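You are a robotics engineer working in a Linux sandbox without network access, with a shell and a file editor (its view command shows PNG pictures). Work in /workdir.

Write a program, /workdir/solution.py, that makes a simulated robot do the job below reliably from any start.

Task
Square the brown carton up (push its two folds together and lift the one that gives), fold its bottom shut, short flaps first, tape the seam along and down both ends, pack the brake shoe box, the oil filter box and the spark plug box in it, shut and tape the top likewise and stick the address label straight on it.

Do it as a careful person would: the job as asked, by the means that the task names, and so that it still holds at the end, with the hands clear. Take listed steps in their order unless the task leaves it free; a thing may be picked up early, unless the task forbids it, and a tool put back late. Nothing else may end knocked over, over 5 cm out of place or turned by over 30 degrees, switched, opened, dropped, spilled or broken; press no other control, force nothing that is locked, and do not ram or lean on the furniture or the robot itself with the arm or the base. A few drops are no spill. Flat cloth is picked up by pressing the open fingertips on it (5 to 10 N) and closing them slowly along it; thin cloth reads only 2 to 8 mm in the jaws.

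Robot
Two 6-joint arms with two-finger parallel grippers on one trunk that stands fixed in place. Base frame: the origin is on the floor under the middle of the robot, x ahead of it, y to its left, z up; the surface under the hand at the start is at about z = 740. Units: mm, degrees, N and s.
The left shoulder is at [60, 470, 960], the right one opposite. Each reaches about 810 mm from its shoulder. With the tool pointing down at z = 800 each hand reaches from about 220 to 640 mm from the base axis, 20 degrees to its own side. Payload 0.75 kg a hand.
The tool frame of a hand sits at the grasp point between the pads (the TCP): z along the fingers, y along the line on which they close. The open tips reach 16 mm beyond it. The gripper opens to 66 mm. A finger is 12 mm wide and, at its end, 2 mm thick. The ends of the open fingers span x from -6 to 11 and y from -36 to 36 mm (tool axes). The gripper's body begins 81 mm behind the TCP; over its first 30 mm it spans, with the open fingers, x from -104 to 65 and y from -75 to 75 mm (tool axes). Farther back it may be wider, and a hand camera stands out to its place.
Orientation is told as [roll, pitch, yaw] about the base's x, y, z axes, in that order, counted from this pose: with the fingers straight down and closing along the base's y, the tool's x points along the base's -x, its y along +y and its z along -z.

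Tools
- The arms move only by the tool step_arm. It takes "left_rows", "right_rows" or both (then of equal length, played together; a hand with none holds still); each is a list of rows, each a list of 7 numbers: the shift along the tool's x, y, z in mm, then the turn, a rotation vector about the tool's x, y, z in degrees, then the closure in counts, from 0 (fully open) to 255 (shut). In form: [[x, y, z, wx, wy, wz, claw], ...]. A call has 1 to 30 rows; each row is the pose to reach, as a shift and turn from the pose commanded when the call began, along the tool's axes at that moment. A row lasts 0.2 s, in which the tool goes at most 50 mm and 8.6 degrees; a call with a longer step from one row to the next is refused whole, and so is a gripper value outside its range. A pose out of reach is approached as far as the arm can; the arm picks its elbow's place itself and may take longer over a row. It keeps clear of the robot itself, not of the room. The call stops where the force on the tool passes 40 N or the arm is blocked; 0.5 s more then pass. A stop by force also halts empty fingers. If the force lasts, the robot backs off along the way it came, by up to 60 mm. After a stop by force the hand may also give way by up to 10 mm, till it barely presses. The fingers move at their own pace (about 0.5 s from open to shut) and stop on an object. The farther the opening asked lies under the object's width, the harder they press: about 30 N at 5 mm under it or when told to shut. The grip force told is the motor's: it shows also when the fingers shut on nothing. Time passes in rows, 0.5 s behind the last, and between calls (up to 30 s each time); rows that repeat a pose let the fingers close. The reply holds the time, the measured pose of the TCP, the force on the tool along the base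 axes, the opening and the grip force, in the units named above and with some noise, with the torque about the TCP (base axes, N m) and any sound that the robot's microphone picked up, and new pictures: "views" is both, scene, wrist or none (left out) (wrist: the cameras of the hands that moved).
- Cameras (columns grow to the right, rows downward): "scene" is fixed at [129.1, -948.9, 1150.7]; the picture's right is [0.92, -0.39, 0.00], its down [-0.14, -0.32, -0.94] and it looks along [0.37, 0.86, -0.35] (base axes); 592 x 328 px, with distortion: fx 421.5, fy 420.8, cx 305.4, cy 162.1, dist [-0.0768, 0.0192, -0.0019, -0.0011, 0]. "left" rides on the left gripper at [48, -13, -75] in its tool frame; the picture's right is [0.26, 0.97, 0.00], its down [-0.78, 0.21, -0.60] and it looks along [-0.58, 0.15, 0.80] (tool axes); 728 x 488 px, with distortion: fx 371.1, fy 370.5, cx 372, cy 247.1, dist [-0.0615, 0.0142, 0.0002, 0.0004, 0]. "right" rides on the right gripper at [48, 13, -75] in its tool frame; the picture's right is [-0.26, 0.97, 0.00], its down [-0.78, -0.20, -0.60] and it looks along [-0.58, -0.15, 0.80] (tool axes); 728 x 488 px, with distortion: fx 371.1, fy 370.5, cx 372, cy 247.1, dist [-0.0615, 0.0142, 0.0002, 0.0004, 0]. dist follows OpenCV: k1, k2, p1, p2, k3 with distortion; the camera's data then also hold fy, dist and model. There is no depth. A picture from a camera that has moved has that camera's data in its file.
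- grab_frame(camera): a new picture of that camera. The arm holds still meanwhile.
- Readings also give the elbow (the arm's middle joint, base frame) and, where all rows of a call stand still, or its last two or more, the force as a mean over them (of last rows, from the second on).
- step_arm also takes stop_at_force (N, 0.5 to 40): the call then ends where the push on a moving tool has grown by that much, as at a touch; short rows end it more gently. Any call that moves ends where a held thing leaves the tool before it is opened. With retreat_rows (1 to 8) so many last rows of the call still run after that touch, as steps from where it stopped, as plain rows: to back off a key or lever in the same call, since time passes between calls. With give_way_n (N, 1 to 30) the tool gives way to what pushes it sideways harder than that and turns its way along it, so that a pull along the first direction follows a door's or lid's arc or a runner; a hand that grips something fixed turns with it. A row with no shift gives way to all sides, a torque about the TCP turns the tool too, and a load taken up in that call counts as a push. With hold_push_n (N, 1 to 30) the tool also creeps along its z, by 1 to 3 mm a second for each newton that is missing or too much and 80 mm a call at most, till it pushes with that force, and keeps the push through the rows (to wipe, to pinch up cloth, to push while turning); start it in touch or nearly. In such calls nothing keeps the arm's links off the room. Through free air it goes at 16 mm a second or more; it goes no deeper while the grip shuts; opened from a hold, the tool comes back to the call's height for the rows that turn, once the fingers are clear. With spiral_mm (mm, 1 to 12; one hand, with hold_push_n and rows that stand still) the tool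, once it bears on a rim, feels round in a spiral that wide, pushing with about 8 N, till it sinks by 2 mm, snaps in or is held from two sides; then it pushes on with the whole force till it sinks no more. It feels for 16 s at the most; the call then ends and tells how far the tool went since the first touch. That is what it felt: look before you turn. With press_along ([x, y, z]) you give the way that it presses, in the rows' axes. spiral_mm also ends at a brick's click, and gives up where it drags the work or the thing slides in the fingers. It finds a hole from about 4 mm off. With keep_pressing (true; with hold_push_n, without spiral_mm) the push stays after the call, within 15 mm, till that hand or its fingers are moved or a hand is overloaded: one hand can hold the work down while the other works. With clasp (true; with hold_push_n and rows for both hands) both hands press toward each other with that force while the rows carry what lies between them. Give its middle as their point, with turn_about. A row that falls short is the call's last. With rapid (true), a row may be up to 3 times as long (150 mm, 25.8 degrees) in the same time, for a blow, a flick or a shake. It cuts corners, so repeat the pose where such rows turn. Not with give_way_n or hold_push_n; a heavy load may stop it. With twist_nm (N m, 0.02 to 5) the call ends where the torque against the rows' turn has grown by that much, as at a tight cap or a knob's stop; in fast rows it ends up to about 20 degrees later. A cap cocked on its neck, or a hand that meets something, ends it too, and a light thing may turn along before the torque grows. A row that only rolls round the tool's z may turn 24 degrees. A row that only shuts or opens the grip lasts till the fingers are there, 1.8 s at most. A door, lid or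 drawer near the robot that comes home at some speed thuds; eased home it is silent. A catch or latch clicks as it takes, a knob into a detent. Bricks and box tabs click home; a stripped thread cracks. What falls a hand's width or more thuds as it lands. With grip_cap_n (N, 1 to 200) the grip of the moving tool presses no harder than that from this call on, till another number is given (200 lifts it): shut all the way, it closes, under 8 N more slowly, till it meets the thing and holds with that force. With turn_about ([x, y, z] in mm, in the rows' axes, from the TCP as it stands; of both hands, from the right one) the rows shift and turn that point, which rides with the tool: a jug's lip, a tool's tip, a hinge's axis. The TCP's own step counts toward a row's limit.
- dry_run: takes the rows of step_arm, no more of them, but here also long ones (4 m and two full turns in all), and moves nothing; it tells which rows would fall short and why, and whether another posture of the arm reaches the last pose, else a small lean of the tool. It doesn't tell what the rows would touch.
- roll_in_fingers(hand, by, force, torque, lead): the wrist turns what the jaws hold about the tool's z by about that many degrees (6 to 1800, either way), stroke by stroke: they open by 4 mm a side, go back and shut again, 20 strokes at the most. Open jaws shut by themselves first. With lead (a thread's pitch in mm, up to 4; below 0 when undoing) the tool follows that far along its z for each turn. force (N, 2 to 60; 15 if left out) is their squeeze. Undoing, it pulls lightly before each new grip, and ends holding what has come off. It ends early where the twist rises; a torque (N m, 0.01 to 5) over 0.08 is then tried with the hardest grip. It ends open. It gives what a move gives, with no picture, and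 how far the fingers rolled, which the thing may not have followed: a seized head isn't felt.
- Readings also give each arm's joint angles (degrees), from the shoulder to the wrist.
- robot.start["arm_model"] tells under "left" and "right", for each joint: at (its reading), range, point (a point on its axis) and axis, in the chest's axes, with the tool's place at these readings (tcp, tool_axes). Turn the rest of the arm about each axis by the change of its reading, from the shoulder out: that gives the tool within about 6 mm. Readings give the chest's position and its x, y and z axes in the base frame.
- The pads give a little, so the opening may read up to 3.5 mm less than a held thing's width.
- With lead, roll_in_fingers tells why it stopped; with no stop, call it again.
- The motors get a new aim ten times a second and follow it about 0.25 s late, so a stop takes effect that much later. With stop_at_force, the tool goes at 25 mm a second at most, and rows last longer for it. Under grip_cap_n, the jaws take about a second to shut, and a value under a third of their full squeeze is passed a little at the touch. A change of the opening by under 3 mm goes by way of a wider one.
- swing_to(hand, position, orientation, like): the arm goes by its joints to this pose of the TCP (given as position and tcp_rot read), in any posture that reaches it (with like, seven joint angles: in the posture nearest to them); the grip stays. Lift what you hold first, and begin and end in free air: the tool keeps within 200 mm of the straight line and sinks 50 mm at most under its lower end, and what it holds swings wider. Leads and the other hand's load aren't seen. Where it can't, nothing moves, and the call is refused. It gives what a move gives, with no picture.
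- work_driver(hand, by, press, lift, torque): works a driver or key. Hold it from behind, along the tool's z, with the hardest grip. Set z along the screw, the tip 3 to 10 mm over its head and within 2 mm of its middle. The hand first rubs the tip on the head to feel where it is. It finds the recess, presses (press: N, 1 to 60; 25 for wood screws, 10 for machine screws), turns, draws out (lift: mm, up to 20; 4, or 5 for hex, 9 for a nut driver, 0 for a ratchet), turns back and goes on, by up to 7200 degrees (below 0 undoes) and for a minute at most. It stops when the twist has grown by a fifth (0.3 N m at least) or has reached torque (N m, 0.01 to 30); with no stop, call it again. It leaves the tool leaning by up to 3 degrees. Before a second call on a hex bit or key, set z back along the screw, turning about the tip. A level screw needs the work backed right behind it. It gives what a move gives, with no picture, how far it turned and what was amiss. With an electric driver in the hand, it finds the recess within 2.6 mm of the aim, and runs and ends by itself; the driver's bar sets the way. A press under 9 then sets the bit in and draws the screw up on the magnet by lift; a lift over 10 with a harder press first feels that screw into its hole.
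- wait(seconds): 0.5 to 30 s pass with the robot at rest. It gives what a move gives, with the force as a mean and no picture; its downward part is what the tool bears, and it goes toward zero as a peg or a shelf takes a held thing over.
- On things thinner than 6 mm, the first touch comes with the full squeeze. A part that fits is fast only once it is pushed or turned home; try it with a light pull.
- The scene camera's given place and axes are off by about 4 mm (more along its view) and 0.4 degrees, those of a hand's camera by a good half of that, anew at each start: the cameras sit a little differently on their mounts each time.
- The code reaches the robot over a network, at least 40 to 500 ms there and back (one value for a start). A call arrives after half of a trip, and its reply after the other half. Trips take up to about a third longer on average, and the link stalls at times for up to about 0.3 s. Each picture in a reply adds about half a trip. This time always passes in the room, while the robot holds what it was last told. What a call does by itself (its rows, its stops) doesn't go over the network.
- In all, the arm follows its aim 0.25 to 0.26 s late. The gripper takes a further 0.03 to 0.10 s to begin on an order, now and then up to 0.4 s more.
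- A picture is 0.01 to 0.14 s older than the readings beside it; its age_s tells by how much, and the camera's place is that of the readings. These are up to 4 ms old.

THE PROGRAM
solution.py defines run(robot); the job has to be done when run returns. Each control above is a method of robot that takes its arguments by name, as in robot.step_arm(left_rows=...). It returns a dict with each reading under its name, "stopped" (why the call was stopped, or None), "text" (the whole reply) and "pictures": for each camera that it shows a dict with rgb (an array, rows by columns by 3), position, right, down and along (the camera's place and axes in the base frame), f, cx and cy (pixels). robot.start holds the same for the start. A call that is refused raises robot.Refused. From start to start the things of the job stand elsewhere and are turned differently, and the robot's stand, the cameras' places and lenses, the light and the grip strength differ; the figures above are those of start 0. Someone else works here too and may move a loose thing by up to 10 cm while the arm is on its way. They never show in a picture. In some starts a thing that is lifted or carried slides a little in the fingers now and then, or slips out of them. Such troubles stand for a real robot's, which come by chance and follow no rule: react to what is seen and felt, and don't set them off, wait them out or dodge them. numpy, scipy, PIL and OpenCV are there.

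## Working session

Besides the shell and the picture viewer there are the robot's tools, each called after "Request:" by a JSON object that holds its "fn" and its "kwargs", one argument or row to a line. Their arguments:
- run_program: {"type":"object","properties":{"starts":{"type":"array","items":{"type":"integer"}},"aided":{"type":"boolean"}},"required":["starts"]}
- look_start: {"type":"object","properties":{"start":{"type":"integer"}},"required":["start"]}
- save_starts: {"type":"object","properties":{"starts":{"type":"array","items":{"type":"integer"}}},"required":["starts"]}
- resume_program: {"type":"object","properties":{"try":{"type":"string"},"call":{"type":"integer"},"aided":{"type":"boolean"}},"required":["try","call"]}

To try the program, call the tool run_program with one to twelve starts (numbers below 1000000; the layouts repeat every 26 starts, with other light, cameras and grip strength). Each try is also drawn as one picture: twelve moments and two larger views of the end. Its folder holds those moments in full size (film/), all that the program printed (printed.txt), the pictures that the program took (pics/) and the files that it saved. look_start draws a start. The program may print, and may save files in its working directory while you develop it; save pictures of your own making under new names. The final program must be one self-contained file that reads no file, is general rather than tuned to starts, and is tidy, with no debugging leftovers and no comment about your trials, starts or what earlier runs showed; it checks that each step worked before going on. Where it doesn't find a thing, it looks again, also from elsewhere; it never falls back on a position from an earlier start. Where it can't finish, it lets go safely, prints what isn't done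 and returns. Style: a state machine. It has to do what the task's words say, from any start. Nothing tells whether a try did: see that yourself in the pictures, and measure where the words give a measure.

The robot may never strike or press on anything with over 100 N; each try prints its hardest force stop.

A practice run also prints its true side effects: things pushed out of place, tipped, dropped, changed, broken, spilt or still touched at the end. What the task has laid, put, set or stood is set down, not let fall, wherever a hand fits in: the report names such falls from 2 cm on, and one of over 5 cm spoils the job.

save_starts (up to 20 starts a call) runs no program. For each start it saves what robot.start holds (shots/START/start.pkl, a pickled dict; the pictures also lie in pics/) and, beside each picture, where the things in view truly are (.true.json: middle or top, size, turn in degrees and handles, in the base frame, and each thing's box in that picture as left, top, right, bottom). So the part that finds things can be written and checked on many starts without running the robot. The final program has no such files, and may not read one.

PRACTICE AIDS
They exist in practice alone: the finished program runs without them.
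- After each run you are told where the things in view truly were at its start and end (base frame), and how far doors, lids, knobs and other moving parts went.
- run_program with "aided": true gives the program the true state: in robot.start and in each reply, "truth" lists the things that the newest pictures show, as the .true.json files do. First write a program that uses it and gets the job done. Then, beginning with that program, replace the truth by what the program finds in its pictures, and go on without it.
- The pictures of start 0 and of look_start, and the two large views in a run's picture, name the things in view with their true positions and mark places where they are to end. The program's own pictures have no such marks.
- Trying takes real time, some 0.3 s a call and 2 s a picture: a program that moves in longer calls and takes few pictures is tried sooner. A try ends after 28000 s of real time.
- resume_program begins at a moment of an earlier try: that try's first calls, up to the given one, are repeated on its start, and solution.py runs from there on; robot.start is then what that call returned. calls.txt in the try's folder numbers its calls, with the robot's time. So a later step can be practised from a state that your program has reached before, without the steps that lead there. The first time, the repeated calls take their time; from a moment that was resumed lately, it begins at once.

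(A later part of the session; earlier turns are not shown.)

Request:
{"fn": "run_program", "kwargs": {
  "starts": [0,7,9,11],
  "aided": true
}}

```text
start 0: the program ran to its end; ended at 525 s after 236 calls; force stops 0; side effects: none; picture: runs/054_start0/film.png
truly, at the start (base frame, mm): brown carton middle [451.0, -229.0, 742.0], turned -75.0 degrees; brake shoe box middle [408.0, 72.0, 757.0], turned 19.0 degrees; brown carton inside top [408.0, -240.0, 818.0], turned -75.0 degrees; oil filter box middle [293.0, -15.0, 760.0], turned 180.0 degrees; spark plug box middle [275.0, 156.0, 752.0], turned 144.0 degrees; address label middle [529.0, 9.0, 815.0], turned -81.0 degrees; brown carton back bottom flap middle [403.0, -397.0, 751.0], turned to 0.0 degrees (shut 90.0, open 0.0); brown carton back wall middle [489.0, -374.0, 751.0], turned to 178.0 degrees (shut 90.0, open 0.0); brown carton front bottom flap middle [365.0, -252.0, 742.0], turned to 0.0 degrees (shut 90.0, open 0.0); brown carton left bottom flap middle [360.0, -217.0, 748.0], turned to 0.0 degrees (shut 90.0, open 0.0); brown carton left wall middle [442.0, -195.0, 748.0], turned to 2.0 degrees (shut 90.0, open 0.0); brown carton right bottom flap middle [416.0, -430.0, 744.0], turned to -0.0 degrees (shut 90.0, open 0.0); brown carton right wall middle [498.0, -408.0, 744.0], turned to 2.0 degrees (shut 90.0, open 0.0); brown carton back top flap middle [575.0, -352.0, 751.0], turned to 0.0 degrees (shut 90.0, open 0.0); label feeder middle [555.0, 13.0, 777.0], turned -81.0 degrees; brown carton front top flap middle [537.0, -207.0, 742.0], turned to 0.0 degrees (shut 90.0, open 0.0)
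truly, at the end (base frame, mm): brake shoe box middle [373.0, 268.0, 757.0], turned 150.0 degrees; brown carton inside top [303.0, -114.0, 818.0], turned -96.0 degrees; oil filter box middle [513.0, 207.0, 760.0], turned -120.0 degrees; spark plug box middle [295.0, 185.0, 752.0], turned 150.0 degrees; address label middle [529.0, 9.0, 815.0], turned -81.0 degrees; brown carton right wall middle [328.0, -303.0, 748.0], turned to 4.6 degrees (shut 90.0, open 0.0); brown carton back wall middle [331.0, -267.0, 758.0], turned to 175.4 degrees (shut 90.0, open 0.0); brown carton right bottom flap middle [243.0, -293.0, 748.0], turned to 0.3 degrees (shut 90.0, open 0.0); brown carton back bottom flap middle [243.0, -258.0, 758.0], turned to 0.1 degrees (shut 90.0, open 0.0); brown carton left bottom flap middle [267.0, -74.0, 752.0], turned to 0.0 degrees (shut 90.0, open 0.0); brown carton left wall middle [351.0, -83.0, 752.0], turned to 4.6 degrees (shut 90.0, open 0.0); brown carton front bottom flap middle [259.0, -109.0, 742.0], turned to 0.1 degrees (shut 90.0, open 0.0); brown carton right top flap middle [412.0, -311.0, 748.0], turned to -0.0 degrees (shut 90.0, open 0.0); brown carton back top flap middle [420.0, -277.0, 758.0], turned to 0.1 degrees (shut 90.0, open 0.0); brown carton left top flap middle [436.0, -92.0, 752.0], turned to -0.0 degrees (shut 90.0, open 0.0); brown carton front top flap middle [436.0, -128.0, 742.0], turned to 0.2 degrees (shut 90.0, open 0.0)
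truly, parts that move: brown carton back bottom flap turns from 90 (shut) to 0 (open) degrees: 0 at the start, 0 to 0.1 on the way, 0.1 at the end; brown carton back wall turns from 90 (shut) to 0 (open) degrees: 178 at the start, 124.3 to 178 on the way, 175.4 at the end; brown carton front bottom flap turns from 90 (shut) to 0 (open) degrees: 0 at the start, 0 to 0.5 on the way, 0.1 at the end; brown carton left bottom flap turns from 90 (shut) to 0 (open) degrees: 0 at the start, -0.1 to 0 on the way, 0 at the end; brown carton left wall turns from 90 (shut) to 0 (open) degrees: 2 at the start, 2 to 55.7 on the way, 4.6 at the end; brown carton right bottom flap turns from 90 (shut) to 0 (open) degrees: -0 at the start, -0 to 0.5 on the way, 0.3 at the end; brown carton right wall turns from 90 (shut) to 0 (open) degrees: 2 at the start, 2 to 55.7 on the way, 4.6 at the end; brown carton back top flap turns from 90 (shut) to 0 (open) degrees: 0 at the start, 0 to 0.1 on the way, 0.1 at the end
square: the carton has not opened
square: the carton has not opened
square: the carton has not stayed square
square: the arms find no way to do it
square: the carton has not stayed square
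Not done: square and what follows it.

start 7: the program ran to its end; ended at 720 s after 337 calls; force stops 1, the hardest at 48 N; side effects: none; picture: runs/054_start7/film.png
truly, at the start (base frame, mm): brown carton middle [390.0, -25.0, 742.0], turned -90.0 degrees; brake shoe box middle [325.0, 225.0, 757.0], turned 0.0 degrees; brown carton inside top [345.0, -25.0, 818.0], turned -90.0 degrees; oil filter box middle [376.0, 312.0, 760.0], turned 106.0 degrees; spark plug box middle [283.0, 136.0, 752.0], turned 77.0 degrees; address label middle [495.0, 220.0, 815.0], turned -90.0 degrees; label feeder middle [521.0, 220.0, 777.0], turned -90.0 degrees; brown carton front bottom flap middle [301.0, -25.0, 742.0], turned to 0.0 degrees (shut 90.0, open 0.0); brown carton left bottom flap middle [305.0, 10.0, 748.0], turned to 0.0 degrees (shut 90.0, open 0.0); brown carton left wall middle [390.0, 10.0, 748.0], turned to 2.0 degrees (shut 90.0, open 0.0); brown carton back bottom flap middle [301.0, -175.0, 751.0], turned to 0.0 degrees (shut 90.0, open 0.0); brown carton back wall middle [390.0, -175.0, 751.0], turned to 178.0 degrees (shut 90.0, open 0.0); brown carton left top flap middle [475.0, 10.0, 748.0], turned to 0.0 degrees (shut 90.0, open 0.0); brown carton front top flap middle [479.0, -25.0, 742.0], turned to 0.0 degrees (shut 90.0, open 0.0); brown carton back top flap middle [479.0, -175.0, 751.0], turned to 0.0 degrees (shut 90.0, open 0.0); red tape gun middle [414.0, -426.0, 769.0], turned 10.0 degrees
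truly, at the end (base frame, mm): brown carton middle [368.0, -26.0, 742.0], turned -94.0 degrees; brake shoe box middle [313.0, 427.0, 757.0], turned 30.0 degrees; brown carton inside top [323.0, -23.0, 818.0], turned -94.0 degrees; oil filter box middle [376.0, 312.0, 760.0], turned 106.0 degrees; spark plug box middle [273.0, 248.0, 752.0], turned 120.0 degrees; address label middle [495.0, 220.0, 815.0], turned -90.0 degrees; brown carton left bottom flap middle [285.0, 15.0, 748.0], turned to 0.1 degrees (shut 90.0, open 0.0); brown carton left wall middle [370.0, 9.0, 748.0], turned to 2.0 degrees (shut 90.0, open 0.0); brown carton front bottom flap middle [279.0, -19.0, 742.0], turned to 0.1 degrees (shut 90.0, open 0.0); brown carton back wall middle [357.0, -175.0, 751.0], turned to 178.0 degrees (shut 90.0, open 0.0); brown carton back bottom flap middle [268.0, -169.0, 751.0], turned to 0.4 degrees (shut 90.0, open 0.0); brown carton left top flap middle [455.0, 3.0, 748.0], turned to -0.1 degrees (shut 90.0, open 0.0); brown carton back top flap middle [445.0, -182.0, 751.0], turned to 0.2 degrees (shut 90.0, open 0.0); brown carton front top flap middle [456.0, -32.0, 742.0], turned to 0.3 degrees (shut 90.0, open 0.0); red tape gun middle [414.0, -426.0, 769.0], turned 10.0 degrees; label feeder middle [521.0, 220.0, 777.0], turned -90.0 degrees
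truly, parts that move: brown carton front bottom flap turns from 90 (shut) to 0 (open) degrees: 0 at the start, 0 to 0.1 on the way, 0.1 at the end; brown carton left bottom flap turns from 90 (shut) to 0 (open) degrees: 0 at the start, 0 to 0.2 on the way, 0.1 at the end; brown carton left wall turns from 90 (shut) to 0 (open) degrees: 2 at the start, 2 to 2 on the way, 2 at the end; brown carton back bottom flap turns from 90 (shut) to 0 (open) degrees: 0 at the start, 0 to 0.5 on the way, 0.4 at the end; brown carton back wall turns from 90 (shut) to 0 (open) degrees: 178 at the start, 178 to 178 on the way, 178 at the end; brown carton left top flap turns from 90 (shut) to 0 (open) degrees: 0 at the start, -0.1 to 0.1 on the way, -0.1 at the end; brown carton front top flap turns from 90 (shut) to 0 (open) degrees: 0 at the start, 0 to 0.3 on the way, 0.3 at the end; brown carton back top flap turns from 90 (shut) to 0 (open) degrees: 0 at the start, 0 to 0.5 on the way, 0.2 at the end
square: the carton has not opened
square: the carton has not opened
square: the carton has not opened
square: stopped in row 15 (right hand): the force on the tool passed its limit at 48 N (the readings are from after the stop); the commanded pose is now the measured one
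square: the carton has not opened
Not done: square and what follows it.

start 9: the program ran to its end; ended at 449 s after 180 calls; force stops 0; side effects: none; picture: runs/054_start9/film.png
truly, at the start (base frame, mm): brown carton middle [490.0, -125.0, 742.0], turned -90.0 degrees; brake shoe box middle [433.0, 308.0, 757.0], turned -24.0 degrees; brown carton inside top [445.0, -125.0, 818.0], turned -90.0 degrees; oil filter box middle [582.0, 229.0, 760.0], turned -34.0 degrees; spark plug box middle [440.0, 102.0, 752.0], turned -180.0 degrees; address label middle [595.0, 120.0, 815.0], turned -90.0 degrees; brown carton front bottom flap middle [401.0, -125.0, 742.0], turned to 0.0 degrees (shut 90.0, open 0.0); brown carton left bottom flap middle [405.0, -90.0, 748.0], turned to 0.0 degrees (shut 90.0, open 0.0); brown carton left wall middle [490.0, -90.0, 748.0], turned to 2.0 degrees (shut 90.0, open 0.0); brown carton back bottom flap middle [401.0, -275.0, 751.0], turned to 0.0 degrees (shut 90.0, open 0.0); brown carton back wall middle [490.0, -275.0, 751.0], turned to 178.0 degrees (shut 90.0, open 0.0); brown carton left top flap middle [575.0, -90.0, 748.0], turned to 0.0 degrees (shut 90.0, open 0.0); brown carton front top flap middle [579.0, -125.0, 742.0], turned to 0.0 degrees (shut 90.0, open 0.0); brown carton back top flap middle [579.0, -275.0, 751.0], turned to 0.0 degrees (shut 90.0, open 0.0); label feeder middle [621.0, 120.0, 777.0], turned -90.0 degrees; red tape gun middle [514.0, -526.0, 769.0], turned 10.0 degrees
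truly, at the end (base frame, mm): brake shoe box middle [433.0, 308.0, 757.0], turned -24.0 degrees; brown carton inside top [387.0, -30.0, 818.0], turned -98.0 degrees; oil filter box middle [582.0, 229.0, 760.0], turned -34.0 degrees; spark plug box middle [407.0, 211.0, 752.0], turned -29.0 degrees; address label middle [595.0, 120.0, 815.0], turned -90.0 degrees; brown carton left bottom flap middle [352.0, 10.0, 752.0], turned to 0.1 degrees (shut 90.0, open 0.0); brown carton back wall middle [412.0, -184.0, 758.0], turned to 175.3 degrees (shut 90.0, open 0.0); brown carton right bottom flap middle [323.0, -208.0, 748.0], turned to -0.0 degrees (shut 90.0, open 0.0); brown carton back bottom flap middle [324.0, -173.0, 758.0], turned to 0.1 degrees (shut 90.0, open 0.0); brown carton left wall middle [436.0, -1.0, 752.0], turned to 4.7 degrees (shut 90.0, open 0.0); brown carton front bottom flap middle [344.0, -24.0, 742.0], turned to 0.1 degrees (shut 90.0, open 0.0); brown carton back top flap middle [500.0, -196.0, 758.0], turned to 0.1 degrees (shut 90.0, open 0.0); brown carton left top flap middle [520.0, -12.0, 752.0], turned to -0.1 degrees (shut 90.0, open 0.0); brown carton front top flap middle [520.0, -48.0, 742.0], turned to 0.2 degrees (shut 90.0, open 0.0); label feeder middle [621.0, 120.0, 777.0], turned -90.0 degrees; red tape gun middle [514.0, -526.0, 769.0], turned 10.0 degrees
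truly, parts that move: brown carton front bottom flap turns from 90 (shut) to 0 (open) degrees: 0 at the start, -0.3 to 0.3 on the way, 0.1 at the end; brown carton left bottom flap turns from 90 (shut) to 0 (open) degrees: 0 at the start, 0 to 1.1 on the way, 0.1 at the end; brown carton left wall turns from 90 (shut) to 0 (open) degrees: 2 at the start, 2 to 56.9 on the way, 4.7 at the end; brown carton back bottom flap turns from 90 (shut) to 0 (open) degrees: 0 at the start, 0 to 0.1 on the way, 0.1 at the end; brown carton back wall turns from 90 (shut) to 0 (open) degrees: 178 at the start, 123.1 to 178 on the way, 175.3 at the end; brown carton left top flap turns from 90 (shut) to 0 (open) degrees: 0 at the start, -0.1 to 0.1 on the way, -0.1 at the end; brown carton front top flap turns from 90 (shut) to 0 (open) degrees: 0 at the start, 0 to 0.5 on the way, 0.2 at the end; brown carton back top flap turns from 90 (shut) to 0 (open) degrees: 0 at the start, 0 to 0.1 on the way, 0.1 at the end
square: the carton has not opened
square: the carton has not opened
square: the carton has not opened
square: the carton has not stayed square
square: the carton has not stayed square
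Not done: square and what follows it.

start 11: the program ran to its end; ended at 571 s after 229 calls; force stops 0; side effects: none; picture: runs/054_start11/film.png
truly, at the start (base frame, mm): brown carton middle [440.0, -25.0, 742.0], turned -90.0 degrees; brake shoe box middle [375.0, 225.0, 757.0], turned 0.0 degrees; brown carton inside top [395.0, -25.0, 818.0], turned -90.0 degrees; oil filter box middle [446.0, 360.0, 760.0], turned 148.0 degrees; spark plug box middle [341.0, 160.0, 752.0], turned 167.0 degrees; address label middle [545.0, 220.0, 815.0], turned -90.0 degrees; brown carton front bottom flap middle [351.0, -25.0, 742.0], turned to 0.0 degrees (shut 90.0, open 0.0); brown carton back bottom flap middle [351.0, -175.0, 751.0], turned to 0.0 degrees (shut 90.0, open 0.0); brown carton left bottom flap middle [355.0, 10.0, 748.0], turned to 0.0 degrees (shut 90.0, open 0.0); brown carton back wall middle [440.0, -175.0, 751.0], turned to 178.0 degrees (shut 90.0, open 0.0); brown carton left wall middle [440.0, 10.0, 748.0], turned to 2.0 degrees (shut 90.0, open 0.0); label feeder middle [571.0, 220.0, 777.0], turned -90.0 degrees; brown carton front top flap middle [529.0, -25.0, 742.0], turned to 0.0 degrees (shut 90.0, open 0.0); brown carton left top flap middle [525.0, 10.0, 748.0], turned to 0.0 degrees (shut 90.0, open 0.0); brown carton back top flap middle [529.0, -175.0, 751.0], turned to 0.0 degrees (shut 90.0, open 0.0); red tape gun middle [464.0, -426.0, 769.0], turned 10.0 degrees
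truly, at the end (base frame, mm): brake shoe box middle [334.0, 305.0, 757.0], turned 120.0 degrees; brown carton inside top [371.0, 0.0, 818.0], turned -91.0 degrees; oil filter box middle [446.0, 360.0, 760.0], turned 148.0 degrees; spark plug box middle [330.0, 451.0, 752.0], turned 0.0 degrees; address label middle [545.0, 220.0, 815.0], turned -90.0 degrees; brown carton left bottom flap middle [332.0, 38.0, 760.0], turned to -0.4 degrees (shut 90.0, open 0.0); brown carton left wall middle [417.0, 36.0, 760.0], turned to 11.2 degrees (shut 90.0, open 0.0); brown carton back bottom flap middle [324.0, -146.0, 775.0], turned to 0.2 degrees (shut 90.0, open 0.0); brown carton back wall middle [413.0, -148.0, 775.0], turned to 168.8 degrees (shut 90.0, open 0.0); brown carton front bottom flap middle [327.0, 1.0, 742.0], turned to 0.3 degrees (shut 90.0, open 0.0); brown carton left top flap middle [502.0, 34.0, 760.0], turned to -0.1 degrees (shut 90.0, open 0.0); brown carton back top flap middle [501.0, -150.0, 775.0], turned to 0.1 degrees (shut 90.0, open 0.0); brown carton front top flap middle [505.0, -3.0, 742.0], turned to 0.5 degrees (shut 90.0, open 0.0); red tape gun middle [464.0, -426.0, 769.0], turned 10.0 degrees; label feeder middle [571.0, 220.0, 777.0], turned -90.0 degrees
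truly, parts that move: brown carton front bottom flap turns from 90 (shut) to 0 (open) degrees: 0 at the start, 0 to 0.3 on the way, 0.3 at the end; brown carton back bottom flap turns from 90 (shut) to 0 (open) degrees: 0 at the start, 0 to 0.2 on the way, 0.2 at the end; brown carton left bottom flap turns from 90 (shut) to 0 (open) degrees: 0 at the start, -0.6 to 1.4 on the way, -0.4 at the end; brown carton back wall turns from 90 (shut) to 0 (open) degrees: 178 at the start, 117.2 to 178 on the way, 168.8 at the end; brown carton left wall turns from 90 (shut) to 0 (open) degrees: 2 at the start, 2 to 62.8 on the way, 11.2 at the end; brown carton front top flap turns from 90 (shut) to 0 (open) degrees: 0 at the start, 0 to 0.6 on the way, 0.5 at the end; brown carton left top flap turns from 90 (shut) to 0 (open) degrees: 0 at the start, -0.1 to 0 on the way, -0.1 at the end; brown carton back top flap turns from 90 (shut) to 0 (open) degrees: 0 at the start, 0 to 0.1 on the way, 0.1 at the end
square: the carton has not opened
square: the carton has not stayed square
square: the carton has not stayed square
square: the carton has not stayed square
square: the carton has not opened
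Not done: square and what follows it.
```

Request:
{"fn": "run_program", "kwargs": {
  "starts": [5,6,10,12],
  "aided": true
}}

```text
start 5: the program ran to its end; ended at 473 s after 205 calls; force stops 0; side effects: none; picture: runs/055_start5/film.png
truly, at the start (base frame, mm): brown carton middle [372.0, -103.0, 742.0], turned -74.0 degrees; brake shoe box middle [261.0, 172.0, 757.0], turned -42.0 degrees; brown carton inside top [330.0, -116.0, 818.0], turned -74.0 degrees; oil filter box middle [375.0, 332.0, 760.0], turned -121.0 degrees; spark plug box middle [413.0, 73.0, 752.0], turned -168.0 degrees; address label middle [481.0, 185.0, 815.0], turned -81.0 degrees; brown carton left bottom flap middle [281.0, -93.0, 748.0], turned to 0.0 degrees (shut 90.0, open 0.0); brown carton left wall middle [363.0, -69.0, 748.0], turned to 2.0 degrees (shut 90.0, open 0.0); brown carton front bottom flap middle [287.0, -128.0, 742.0], turned to 0.0 degrees (shut 90.0, open 0.0); brown carton back bottom flap middle [329.0, -272.0, 751.0], turned to 0.0 degrees (shut 90.0, open 0.0); brown carton left top flap middle [444.0, -46.0, 748.0], turned to 0.0 degrees (shut 90.0, open 0.0); brown carton back wall middle [414.0, -247.0, 751.0], turned to 178.0 degrees (shut 90.0, open 0.0); brown carton front top flap middle [458.0, -79.0, 742.0], turned to 0.0 degrees (shut 90.0, open 0.0); label feeder middle [507.0, 189.0, 777.0], turned -81.0 degrees; brown carton back top flap middle [499.0, -223.0, 751.0], turned to 0.0 degrees (shut 90.0, open 0.0); leaflet middle [662.0, -126.0, 873.0], turned -81.0 degrees
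truly, at the end (base frame, mm): brake shoe box middle [312.0, 229.0, 757.0], turned -30.0 degrees; brown carton inside top [314.0, -25.0, 819.0], turned -99.0 degrees; oil filter box middle [375.0, 332.0, 760.0], turned -121.0 degrees; spark plug box middle [296.0, 410.0, 752.0], turned -119.0 degrees; address label middle [481.0, 185.0, 815.0], turned -81.0 degrees; brown carton left bottom flap middle [280.0, 16.0, 751.0], turned to 0.1 degrees (shut 90.0, open 0.0); brown carton back wall middle [334.0, -180.0, 757.0], turned to 175.6 degrees (shut 90.0, open 0.0); brown carton left wall middle [364.0, 2.0, 751.0], turned to 4.4 degrees (shut 90.0, open 0.0); brown carton back bottom flap middle [246.0, -166.0, 757.0], turned to -0.0 degrees (shut 90.0, open 0.0); brown carton front bottom flap middle [271.0, -18.0, 742.0], turned to -0.1 degrees (shut 90.0, open 0.0); brown carton right top flap middle [412.0, -229.0, 747.0], turned to -0.0 degrees (shut 90.0, open 0.0); brown carton back top flap middle [422.0, -195.0, 757.0], turned to 0.1 degrees (shut 90.0, open 0.0); brown carton left top flap middle [448.0, -11.0, 751.0], turned to -0.1 degrees (shut 90.0, open 0.0); brown carton front top flap middle [446.0, -47.0, 742.0], turned to 0.1 degrees (shut 90.0, open 0.0); label feeder middle [507.0, 189.0, 777.0], turned -81.0 degrees; red tape gun middle [470.0, -484.0, 769.0], turned -7.0 degrees
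truly, parts that move: brown carton left bottom flap turns from 90 (shut) to 0 (open) degrees: 0 at the start, 0 to 3.1 on the way, 0.1 at the end; brown carton left wall turns from 90 (shut) to 0 (open) degrees: 2 at the start, 2 to 58.5 on the way, 4.4 at the end; brown carton front bottom flap turns from 90 (shut) to 0 (open) degrees: 0 at the start, -0.1 to 0.2 on the way, -0.1 at the end; brown carton back bottom flap turns from 90 (shut) to 0 (open) degrees: 0 at the start, -0.1 to 0.1 on the way, -0 at the end; brown carton left top flap turns from 90 (shut) to 0 (open) degrees: 0 at the start, -0.1 to 0 on the way, -0.1 at the end; brown carton back wall turns from 90 (shut) to 0 (open) degrees: 178 at the start, 121.6 to 178 on the way, 175.6 at the end; brown carton front top flap turns from 90 (shut) to 0 (open) degrees: 0 at the start, 0 to 0.4 on the way, 0.1 at the end; brown carton back top flap turns from 90 (shut) to 0 (open) degrees: 0 at the start, 0 to 0.1 on the way, 0.1 at the end
square: the carton has not opened
square: the carton has not opened
square: the carton has not opened
square: the carton has not stayed square
square: the carton has not stayed square
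Not done: square and what follows it.

start 6: the program ran to its end; ended at 489 s after 220 calls; force stops 0; side effects: none; picture: runs/055_start6/film.png
truly, at the start (base frame, mm): brown carton middle [490.0, -75.0, 742.0], turned -90.0 degrees; brake shoe box middle [463.0, 193.0, 757.0], turned 47.0 degrees; brown carton inside top [445.0, -75.0, 818.0], turned -90.0 degrees; oil filter box middle [466.0, 339.0, 760.0], turned -93.0 degrees; spark plug box middle [429.0, 62.0, 752.0], turned -11.0 degrees; address label middle [595.0, 170.0, 815.0], turned -90.0 degrees; brown carton front bottom flap middle [401.0, -75.0, 742.0], turned to 0.0 degrees (shut 90.0, open 0.0); brown carton back bottom flap middle [401.0, -225.0, 751.0], turned to 0.0 degrees (shut 90.0, open 0.0); brown carton left bottom flap middle [405.0, -40.0, 748.0], turned to 0.0 degrees (shut 90.0, open 0.0); brown carton back wall middle [490.0, -225.0, 751.0], turned to 178.0 degrees (shut 90.0, open 0.0); brown carton left wall middle [490.0, -40.0, 748.0], turned to 2.0 degrees (shut 90.0, open 0.0); brown carton front top flap middle [579.0, -75.0, 742.0], turned to 0.0 degrees (shut 90.0, open 0.0); brown carton left top flap middle [575.0, -40.0, 748.0], turned to 0.0 degrees (shut 90.0, open 0.0); brown carton back top flap middle [579.0, -225.0, 751.0], turned to 0.0 degrees (shut 90.0, open 0.0); label feeder middle [621.0, 170.0, 777.0], turned -90.0 degrees; red tape gun middle [514.0, -476.0, 769.0], turned 10.0 degrees
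truly, at the end (base frame, mm): brown carton middle [435.0, -13.0, 742.0], turned -97.0 degrees; brake shoe box middle [389.0, 249.0, 757.0], turned 150.0 degrees; brown carton inside top [390.0, -8.0, 818.0], turned -97.0 degrees; oil filter box middle [466.0, 339.0, 760.0], turned -93.0 degrees; spark plug box middle [353.0, 430.0, 752.0], turned -90.0 degrees; address label middle [595.0, 170.0, 815.0], turned -90.0 degrees; brown carton back wall middle [417.0, -162.0, 760.0], turned to 174.4 degrees (shut 90.0, open 0.0); brown carton left bottom flap middle [355.0, 32.0, 753.0], turned to 0.1 degrees (shut 90.0, open 0.0); brown carton right bottom flap middle [329.0, -187.0, 749.0], turned to -0.1 degrees (shut 90.0, open 0.0); brown carton back bottom flap middle [329.0, -151.0, 760.0], turned to 0.3 degrees (shut 90.0, open 0.0); brown carton left wall middle [439.0, 22.0, 753.0], turned to 5.6 degrees (shut 90.0, open 0.0); brown carton front bottom flap middle [347.0, -3.0, 742.0], turned to 0.1 degrees (shut 90.0, open 0.0); brown carton back top flap middle [505.0, -172.0, 760.0], turned to 0.2 degrees (shut 90.0, open 0.0); brown carton left top flap middle [523.0, 12.0, 753.0], turned to -0.0 degrees (shut 90.0, open 0.0); brown carton front top flap middle [523.0, -24.0, 742.0], turned to 0.3 degrees (shut 90.0, open 0.0); label feeder middle [621.0, 170.0, 777.0], turned -90.0 degrees
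truly, parts that move: brown carton front bottom flap turns from 90 (shut) to 0 (open) degrees: 0 at the start, -0.1 to 0.3 on the way, 0.1 at the end; brown carton back bottom flap turns from 90 (shut) to 0 (open) degrees: 0 at the start, 0 to 0.5 on the way, 0.3 at the end; brown carton left bottom flap turns from 90 (shut) to 0 (open) degrees: 0 at the start, 0 to 0.4 on the way, 0.1 at the end; brown carton back wall turns from 90 (shut) to 0 (open) degrees: 178 at the start, 120.4 to 178 on the way, 174.4 at the end; brown carton left wall turns from 90 (shut) to 0 (open) degrees: 2 at the start, 2 to 59.6 on the way, 5.6 at the end; brown carton front top flap turns from 90 (shut) to 0 (open) degrees: 0 at the start, 0 to 1.1 on the way, 0.3 at the end; brown carton left top flap turns from 90 (shut) to 0 (open) degrees: 0 at the start, 0 to 0.2 on the way, -0 at the end; brown carton back top flap turns from 90 (shut) to 0 (open) degrees: 0 at the start, 0 to 0.5 on the way, 0.2 at the end
square: the carton has not opened
square: stopped in row 20 (right hand): the arm was blocked (hand on something outside); the commanded pose is now the measured one
square: the carton has not opened
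square: the carton has not stayed square
square: the carton has not stayed square
Not done: square and what follows it.

start 10: the program ran to its end; ended at 421 s after 199 calls; force stops 1, the hardest at 40 N; side effects: carton right bottom is still touched; picture: runs/055_start10/film.png
truly, at the start (base frame, mm): brown carton middle [266.0, -115.0, 742.0], turned -84.0 degrees; brake shoe box middle [324.0, 99.0, 757.0], turned -40.0 degrees; brown carton inside top [222.0, -120.0, 818.0], turned -84.0 degrees; oil filter box middle [389.0, 241.0, 760.0], turned 60.0 degrees; spark plug box middle [309.0, 276.0, 752.0], turned 103.0 degrees; address label middle [520.0, 83.0, 815.0], turned -90.0 degrees; brown carton left top flap middle [347.0, -72.0, 748.0], turned to 0.0 degrees (shut 90.0, open 0.0); brown carton front top flap middle [355.0, -106.0, 742.0], turned to 0.0 degrees (shut 90.0, open 0.0); brown carton left wall middle [263.0, -80.0, 748.0], turned to 2.0 degrees (shut 90.0, open 0.0); brown carton back top flap middle [370.0, -255.0, 751.0], turned to 0.0 degrees (shut 90.0, open 0.0); brown carton back wall middle [282.0, -264.0, 751.0], turned to 178.0 degrees (shut 90.0, open 0.0); brown carton left bottom flap middle [178.0, -89.0, 748.0], turned to 0.0 degrees (shut 90.0, open 0.0); brown carton back bottom flap middle [193.0, -273.0, 751.0], turned to 0.0 degrees (shut 90.0, open 0.0); label feeder middle [546.0, 83.0, 777.0], turned -90.0 degrees; leaflet middle [656.0, -281.0, 873.0], turned -96.0 degrees; red tape gun middle [352.0, -496.0, 769.0], turned 22.0 degrees
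truly, at the end (base frame, mm): brown carton middle [375.0, -39.0, 768.0], turned -116.0 degrees; brake shoe box middle [446.0, 352.0, 757.0], turned -30.0 degrees; brown carton inside top [351.0, -28.0, 853.0], turned -116.0 degrees; oil filter box middle [389.0, 241.0, 760.0], turned 60.0 degrees; spark plug box middle [309.0, 276.0, 752.0], turned 103.0 degrees; address label middle [520.0, 83.0, 815.0], turned -90.0 degrees; brown carton left bottom flap middle [323.0, 30.0, 812.0], turned to 0.6 degrees (shut 90.0, open 0.0); brown carton back wall middle [321.0, -172.0, 816.0], turned to 162.5 degrees (shut 90.0, open 0.0); brown carton right wall middle [298.0, -205.0, 790.0], turned to 17.5 degrees (shut 90.0, open 0.0); brown carton front bottom flap middle [297.0, -1.0, 788.0], turned to -0.4 degrees (shut 90.0, open 0.0); brown carton back bottom flap middle [243.0, -134.0, 837.0], turned to -1.2 degrees (shut 90.0, open 0.0); brown carton right bottom flap middle [224.0, -168.0, 811.0], turned to 2.3 degrees (shut 90.0, open 0.0); brown carton back top flap middle [398.0, -211.0, 795.0], turned to 0.1 degrees (shut 90.0, open 0.0); brown carton left wall middle [397.0, -7.0, 794.0], turned to 17.5 degrees (shut 90.0, open 0.0); brown carton left top flap middle [471.0, -44.0, 775.0], turned to -0.7 degrees (shut 90.0, open 0.0); brown carton front top flap middle [452.0, -78.0, 749.0], turned to 1.9 degrees (shut 90.0, open 0.0)
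truly, parts that move: brown carton left top flap turns from 90 (shut) to 0 (open) degrees: 0 at the start, -0.7 to 0 on the way, -0.7 at the end; brown carton front top flap turns from 90 (shut) to 0 (open) degrees: 0 at the start, 0 to 1.9 on the way, 1.9 at the end; brown carton left wall turns from 90 (shut) to 0 (open) degrees: 2 at the start, 2 to 31 on the way, 17.5 at the end; brown carton back top flap turns from 90 (shut) to 0 (open) degrees: 0 at the start, 0 to 0.1 on the way, 0.1 at the end; brown carton back wall turns from 90 (shut) to 0 (open) degrees: 178 at the start, 149 to 178 on the way, 162.5 at the end; brown carton left bottom flap turns from 90 (shut) to 0 (open) degrees: 0 at the start, 0 to 0.7 on the way, 0.6 at the end; brown carton back bottom flap turns from 90 (shut) to 0 (open) degrees: 0 at the start, -1.3 to 0.1 on the way, -1.2 at the end; brown carton front bottom flap turns from 90 (shut) to 0 (open) degrees: 0 at the start, -0.4 to 0.2 on the way, -0.4 at the end
square: stopped in row 7 (right hand): the force on the tool passed its limit at 40 N (the readings are from after the stop); the commanded pose is now the measured one
square: the carton has not opened
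square: the carton has not stayed square
square: the arms find no way to do it
square: the arms find no way to do it
Not done: square and what follows it.

start 12: the program ran to its end; ended at 681 s after 243 calls; force stops 0; side effects: none; picture: runs/055_start12/film.png
truly, at the start (base frame, mm): brake shoe box middle [284.0, 284.0, 757.0], turned -134.0 degrees; brown carton inside top [310.0, -49.0, 818.0], turned -57.0 degrees; oil filter box middle [418.0, 360.0, 760.0], turned -6.0 degrees; spark plug box middle [259.0, 156.0, 752.0], turned -103.0 degrees; address label middle [445.0, 188.0, 815.0], turned -102.0 degrees; brown carton left wall middle [329.0, 5.0, 748.0], turned to 2.0 degrees (shut 90.0, open 0.0); brown carton left bottom flap middle [257.0, -41.0, 748.0], turned to 0.0 degrees (shut 90.0, open 0.0); brown carton front bottom flap middle [273.0, -73.0, 742.0], turned to 0.0 degrees (shut 90.0, open 0.0); brown carton back wall middle [429.0, -151.0, 751.0], turned to 178.0 degrees (shut 90.0, open 0.0); brown carton left top flap middle [400.0, 51.0, 748.0], turned to 0.0 degrees (shut 90.0, open 0.0); brown carton front top flap middle [423.0, 23.0, 742.0], turned to 0.0 degrees (shut 90.0, open 0.0); brown carton back bottom flap middle [354.0, -199.0, 751.0], turned to 0.0 degrees (shut 90.0, open 0.0); brown carton back top flap middle [504.0, -103.0, 751.0], turned to 0.0 degrees (shut 90.0, open 0.0); brown carton right wall middle [448.0, -181.0, 744.0], turned to 2.0 degrees (shut 90.0, open 0.0); brown carton right bottom flap middle [376.0, -226.0, 744.0], turned to -0.0 degrees (shut 90.0, open 0.0); brown carton right top flap middle [519.0, -135.0, 744.0], turned to -0.0 degrees (shut 90.0, open 0.0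)
truly, at the end (base frame, mm): brown carton middle [337.0, -46.0, 742.0], turned -89.0 degrees; brake shoe box middle [284.0, 284.0, 757.0], turned -134.0 degrees; brown carton inside top [293.0, -48.0, 818.0], turned -89.0 degrees; oil filter box middle [418.0, 360.0, 760.0], turned -6.0 degrees; address label middle [445.0, 188.0, 815.0], turned -102.0 degrees; brown carton left bottom flap middle [251.0, -13.0, 748.0], turned to 0.2 degrees (shut 90.0, open 0.0); brown carton left wall middle [336.0, -11.0, 748.0], turned to 2.0 degrees (shut 90.0, open 0.0); brown carton front bottom flap middle [248.0, -49.0, 742.0], turned to 0.1 degrees (shut 90.0, open 0.0); brown carton right bottom flap middle [257.0, -233.0, 744.0], turned to -0.1 degrees (shut 90.0, open 0.0); brown carton right wall middle [342.0, -232.0, 744.0], turned to 2.0 degrees (shut 90.0, open 0.0); brown carton back bottom flap middle [252.0, -198.0, 751.0], turned to 0.4 degrees (shut 90.0, open 0.0); brown carton back wall middle [341.0, -196.0, 751.0], turned to 178.0 degrees (shut 90.0, open 0.0); brown carton left top flap middle [421.0, -9.0, 748.0], turned to 0.1 degrees (shut 90.0, open 0.0); brown carton right top flap middle [427.0, -229.0, 744.0], turned to -0.1 degrees (shut 90.0, open 0.0); brown carton front top flap middle [426.0, -44.0, 742.0], turned to 0.1 degrees (shut 90.0, open 0.0); brown carton back top flap middle [430.0, -194.0, 751.0], turned to 0.4 degrees (shut 90.0, open 0.0)
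truly, parts that move: brown carton left wall turns from 90 (shut) to 0 (open) degrees: 2 at the start, 2 to 2.1 on the way, 2 at the end; brown carton left bottom flap turns from 90 (shut) to 0 (open) degrees: 0 at the start, 0 to 0.2 on the way, 0.2 at the end; brown carton front bottom flap turns from 90 (shut) to 0 (open) degrees: 0 at the start, -0.1 to 0.1 on the way, 0.1 at the end; brown carton back wall turns from 90 (shut) to 0 (open) degrees: 178 at the start, 177.9 to 178 on the way, 178 at the end; brown carton left top flap turns from 90 (shut) to 0 (open) degrees: 0 at the start, -0.1 to 0.1 on the way, 0.1 at the end; brown carton front top flap turns from 90 (shut) to 0 (open) degrees: 0 at the start, 0 to 0.3 on the way, 0.1 at the end; brown carton back bottom flap turns from 90 (shut) to 0 (open) degrees: 0 at the start, 0 to 0.4 on the way, 0.4 at the end; brown carton back top flap turns from 90 (shut) to 0 (open) degrees: 0 at the start, 0 to 0.4 on the way, 0.4 at the end
square: the carton has not opened
square: the carton has not opened
square: stopped in row 15 (right hand): the arm was blocked (hand on something outside); the commanded pose is now the measured one
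square: the arms find no way to do it
square: the carton has not opened
Not done: square and what follows it.
```

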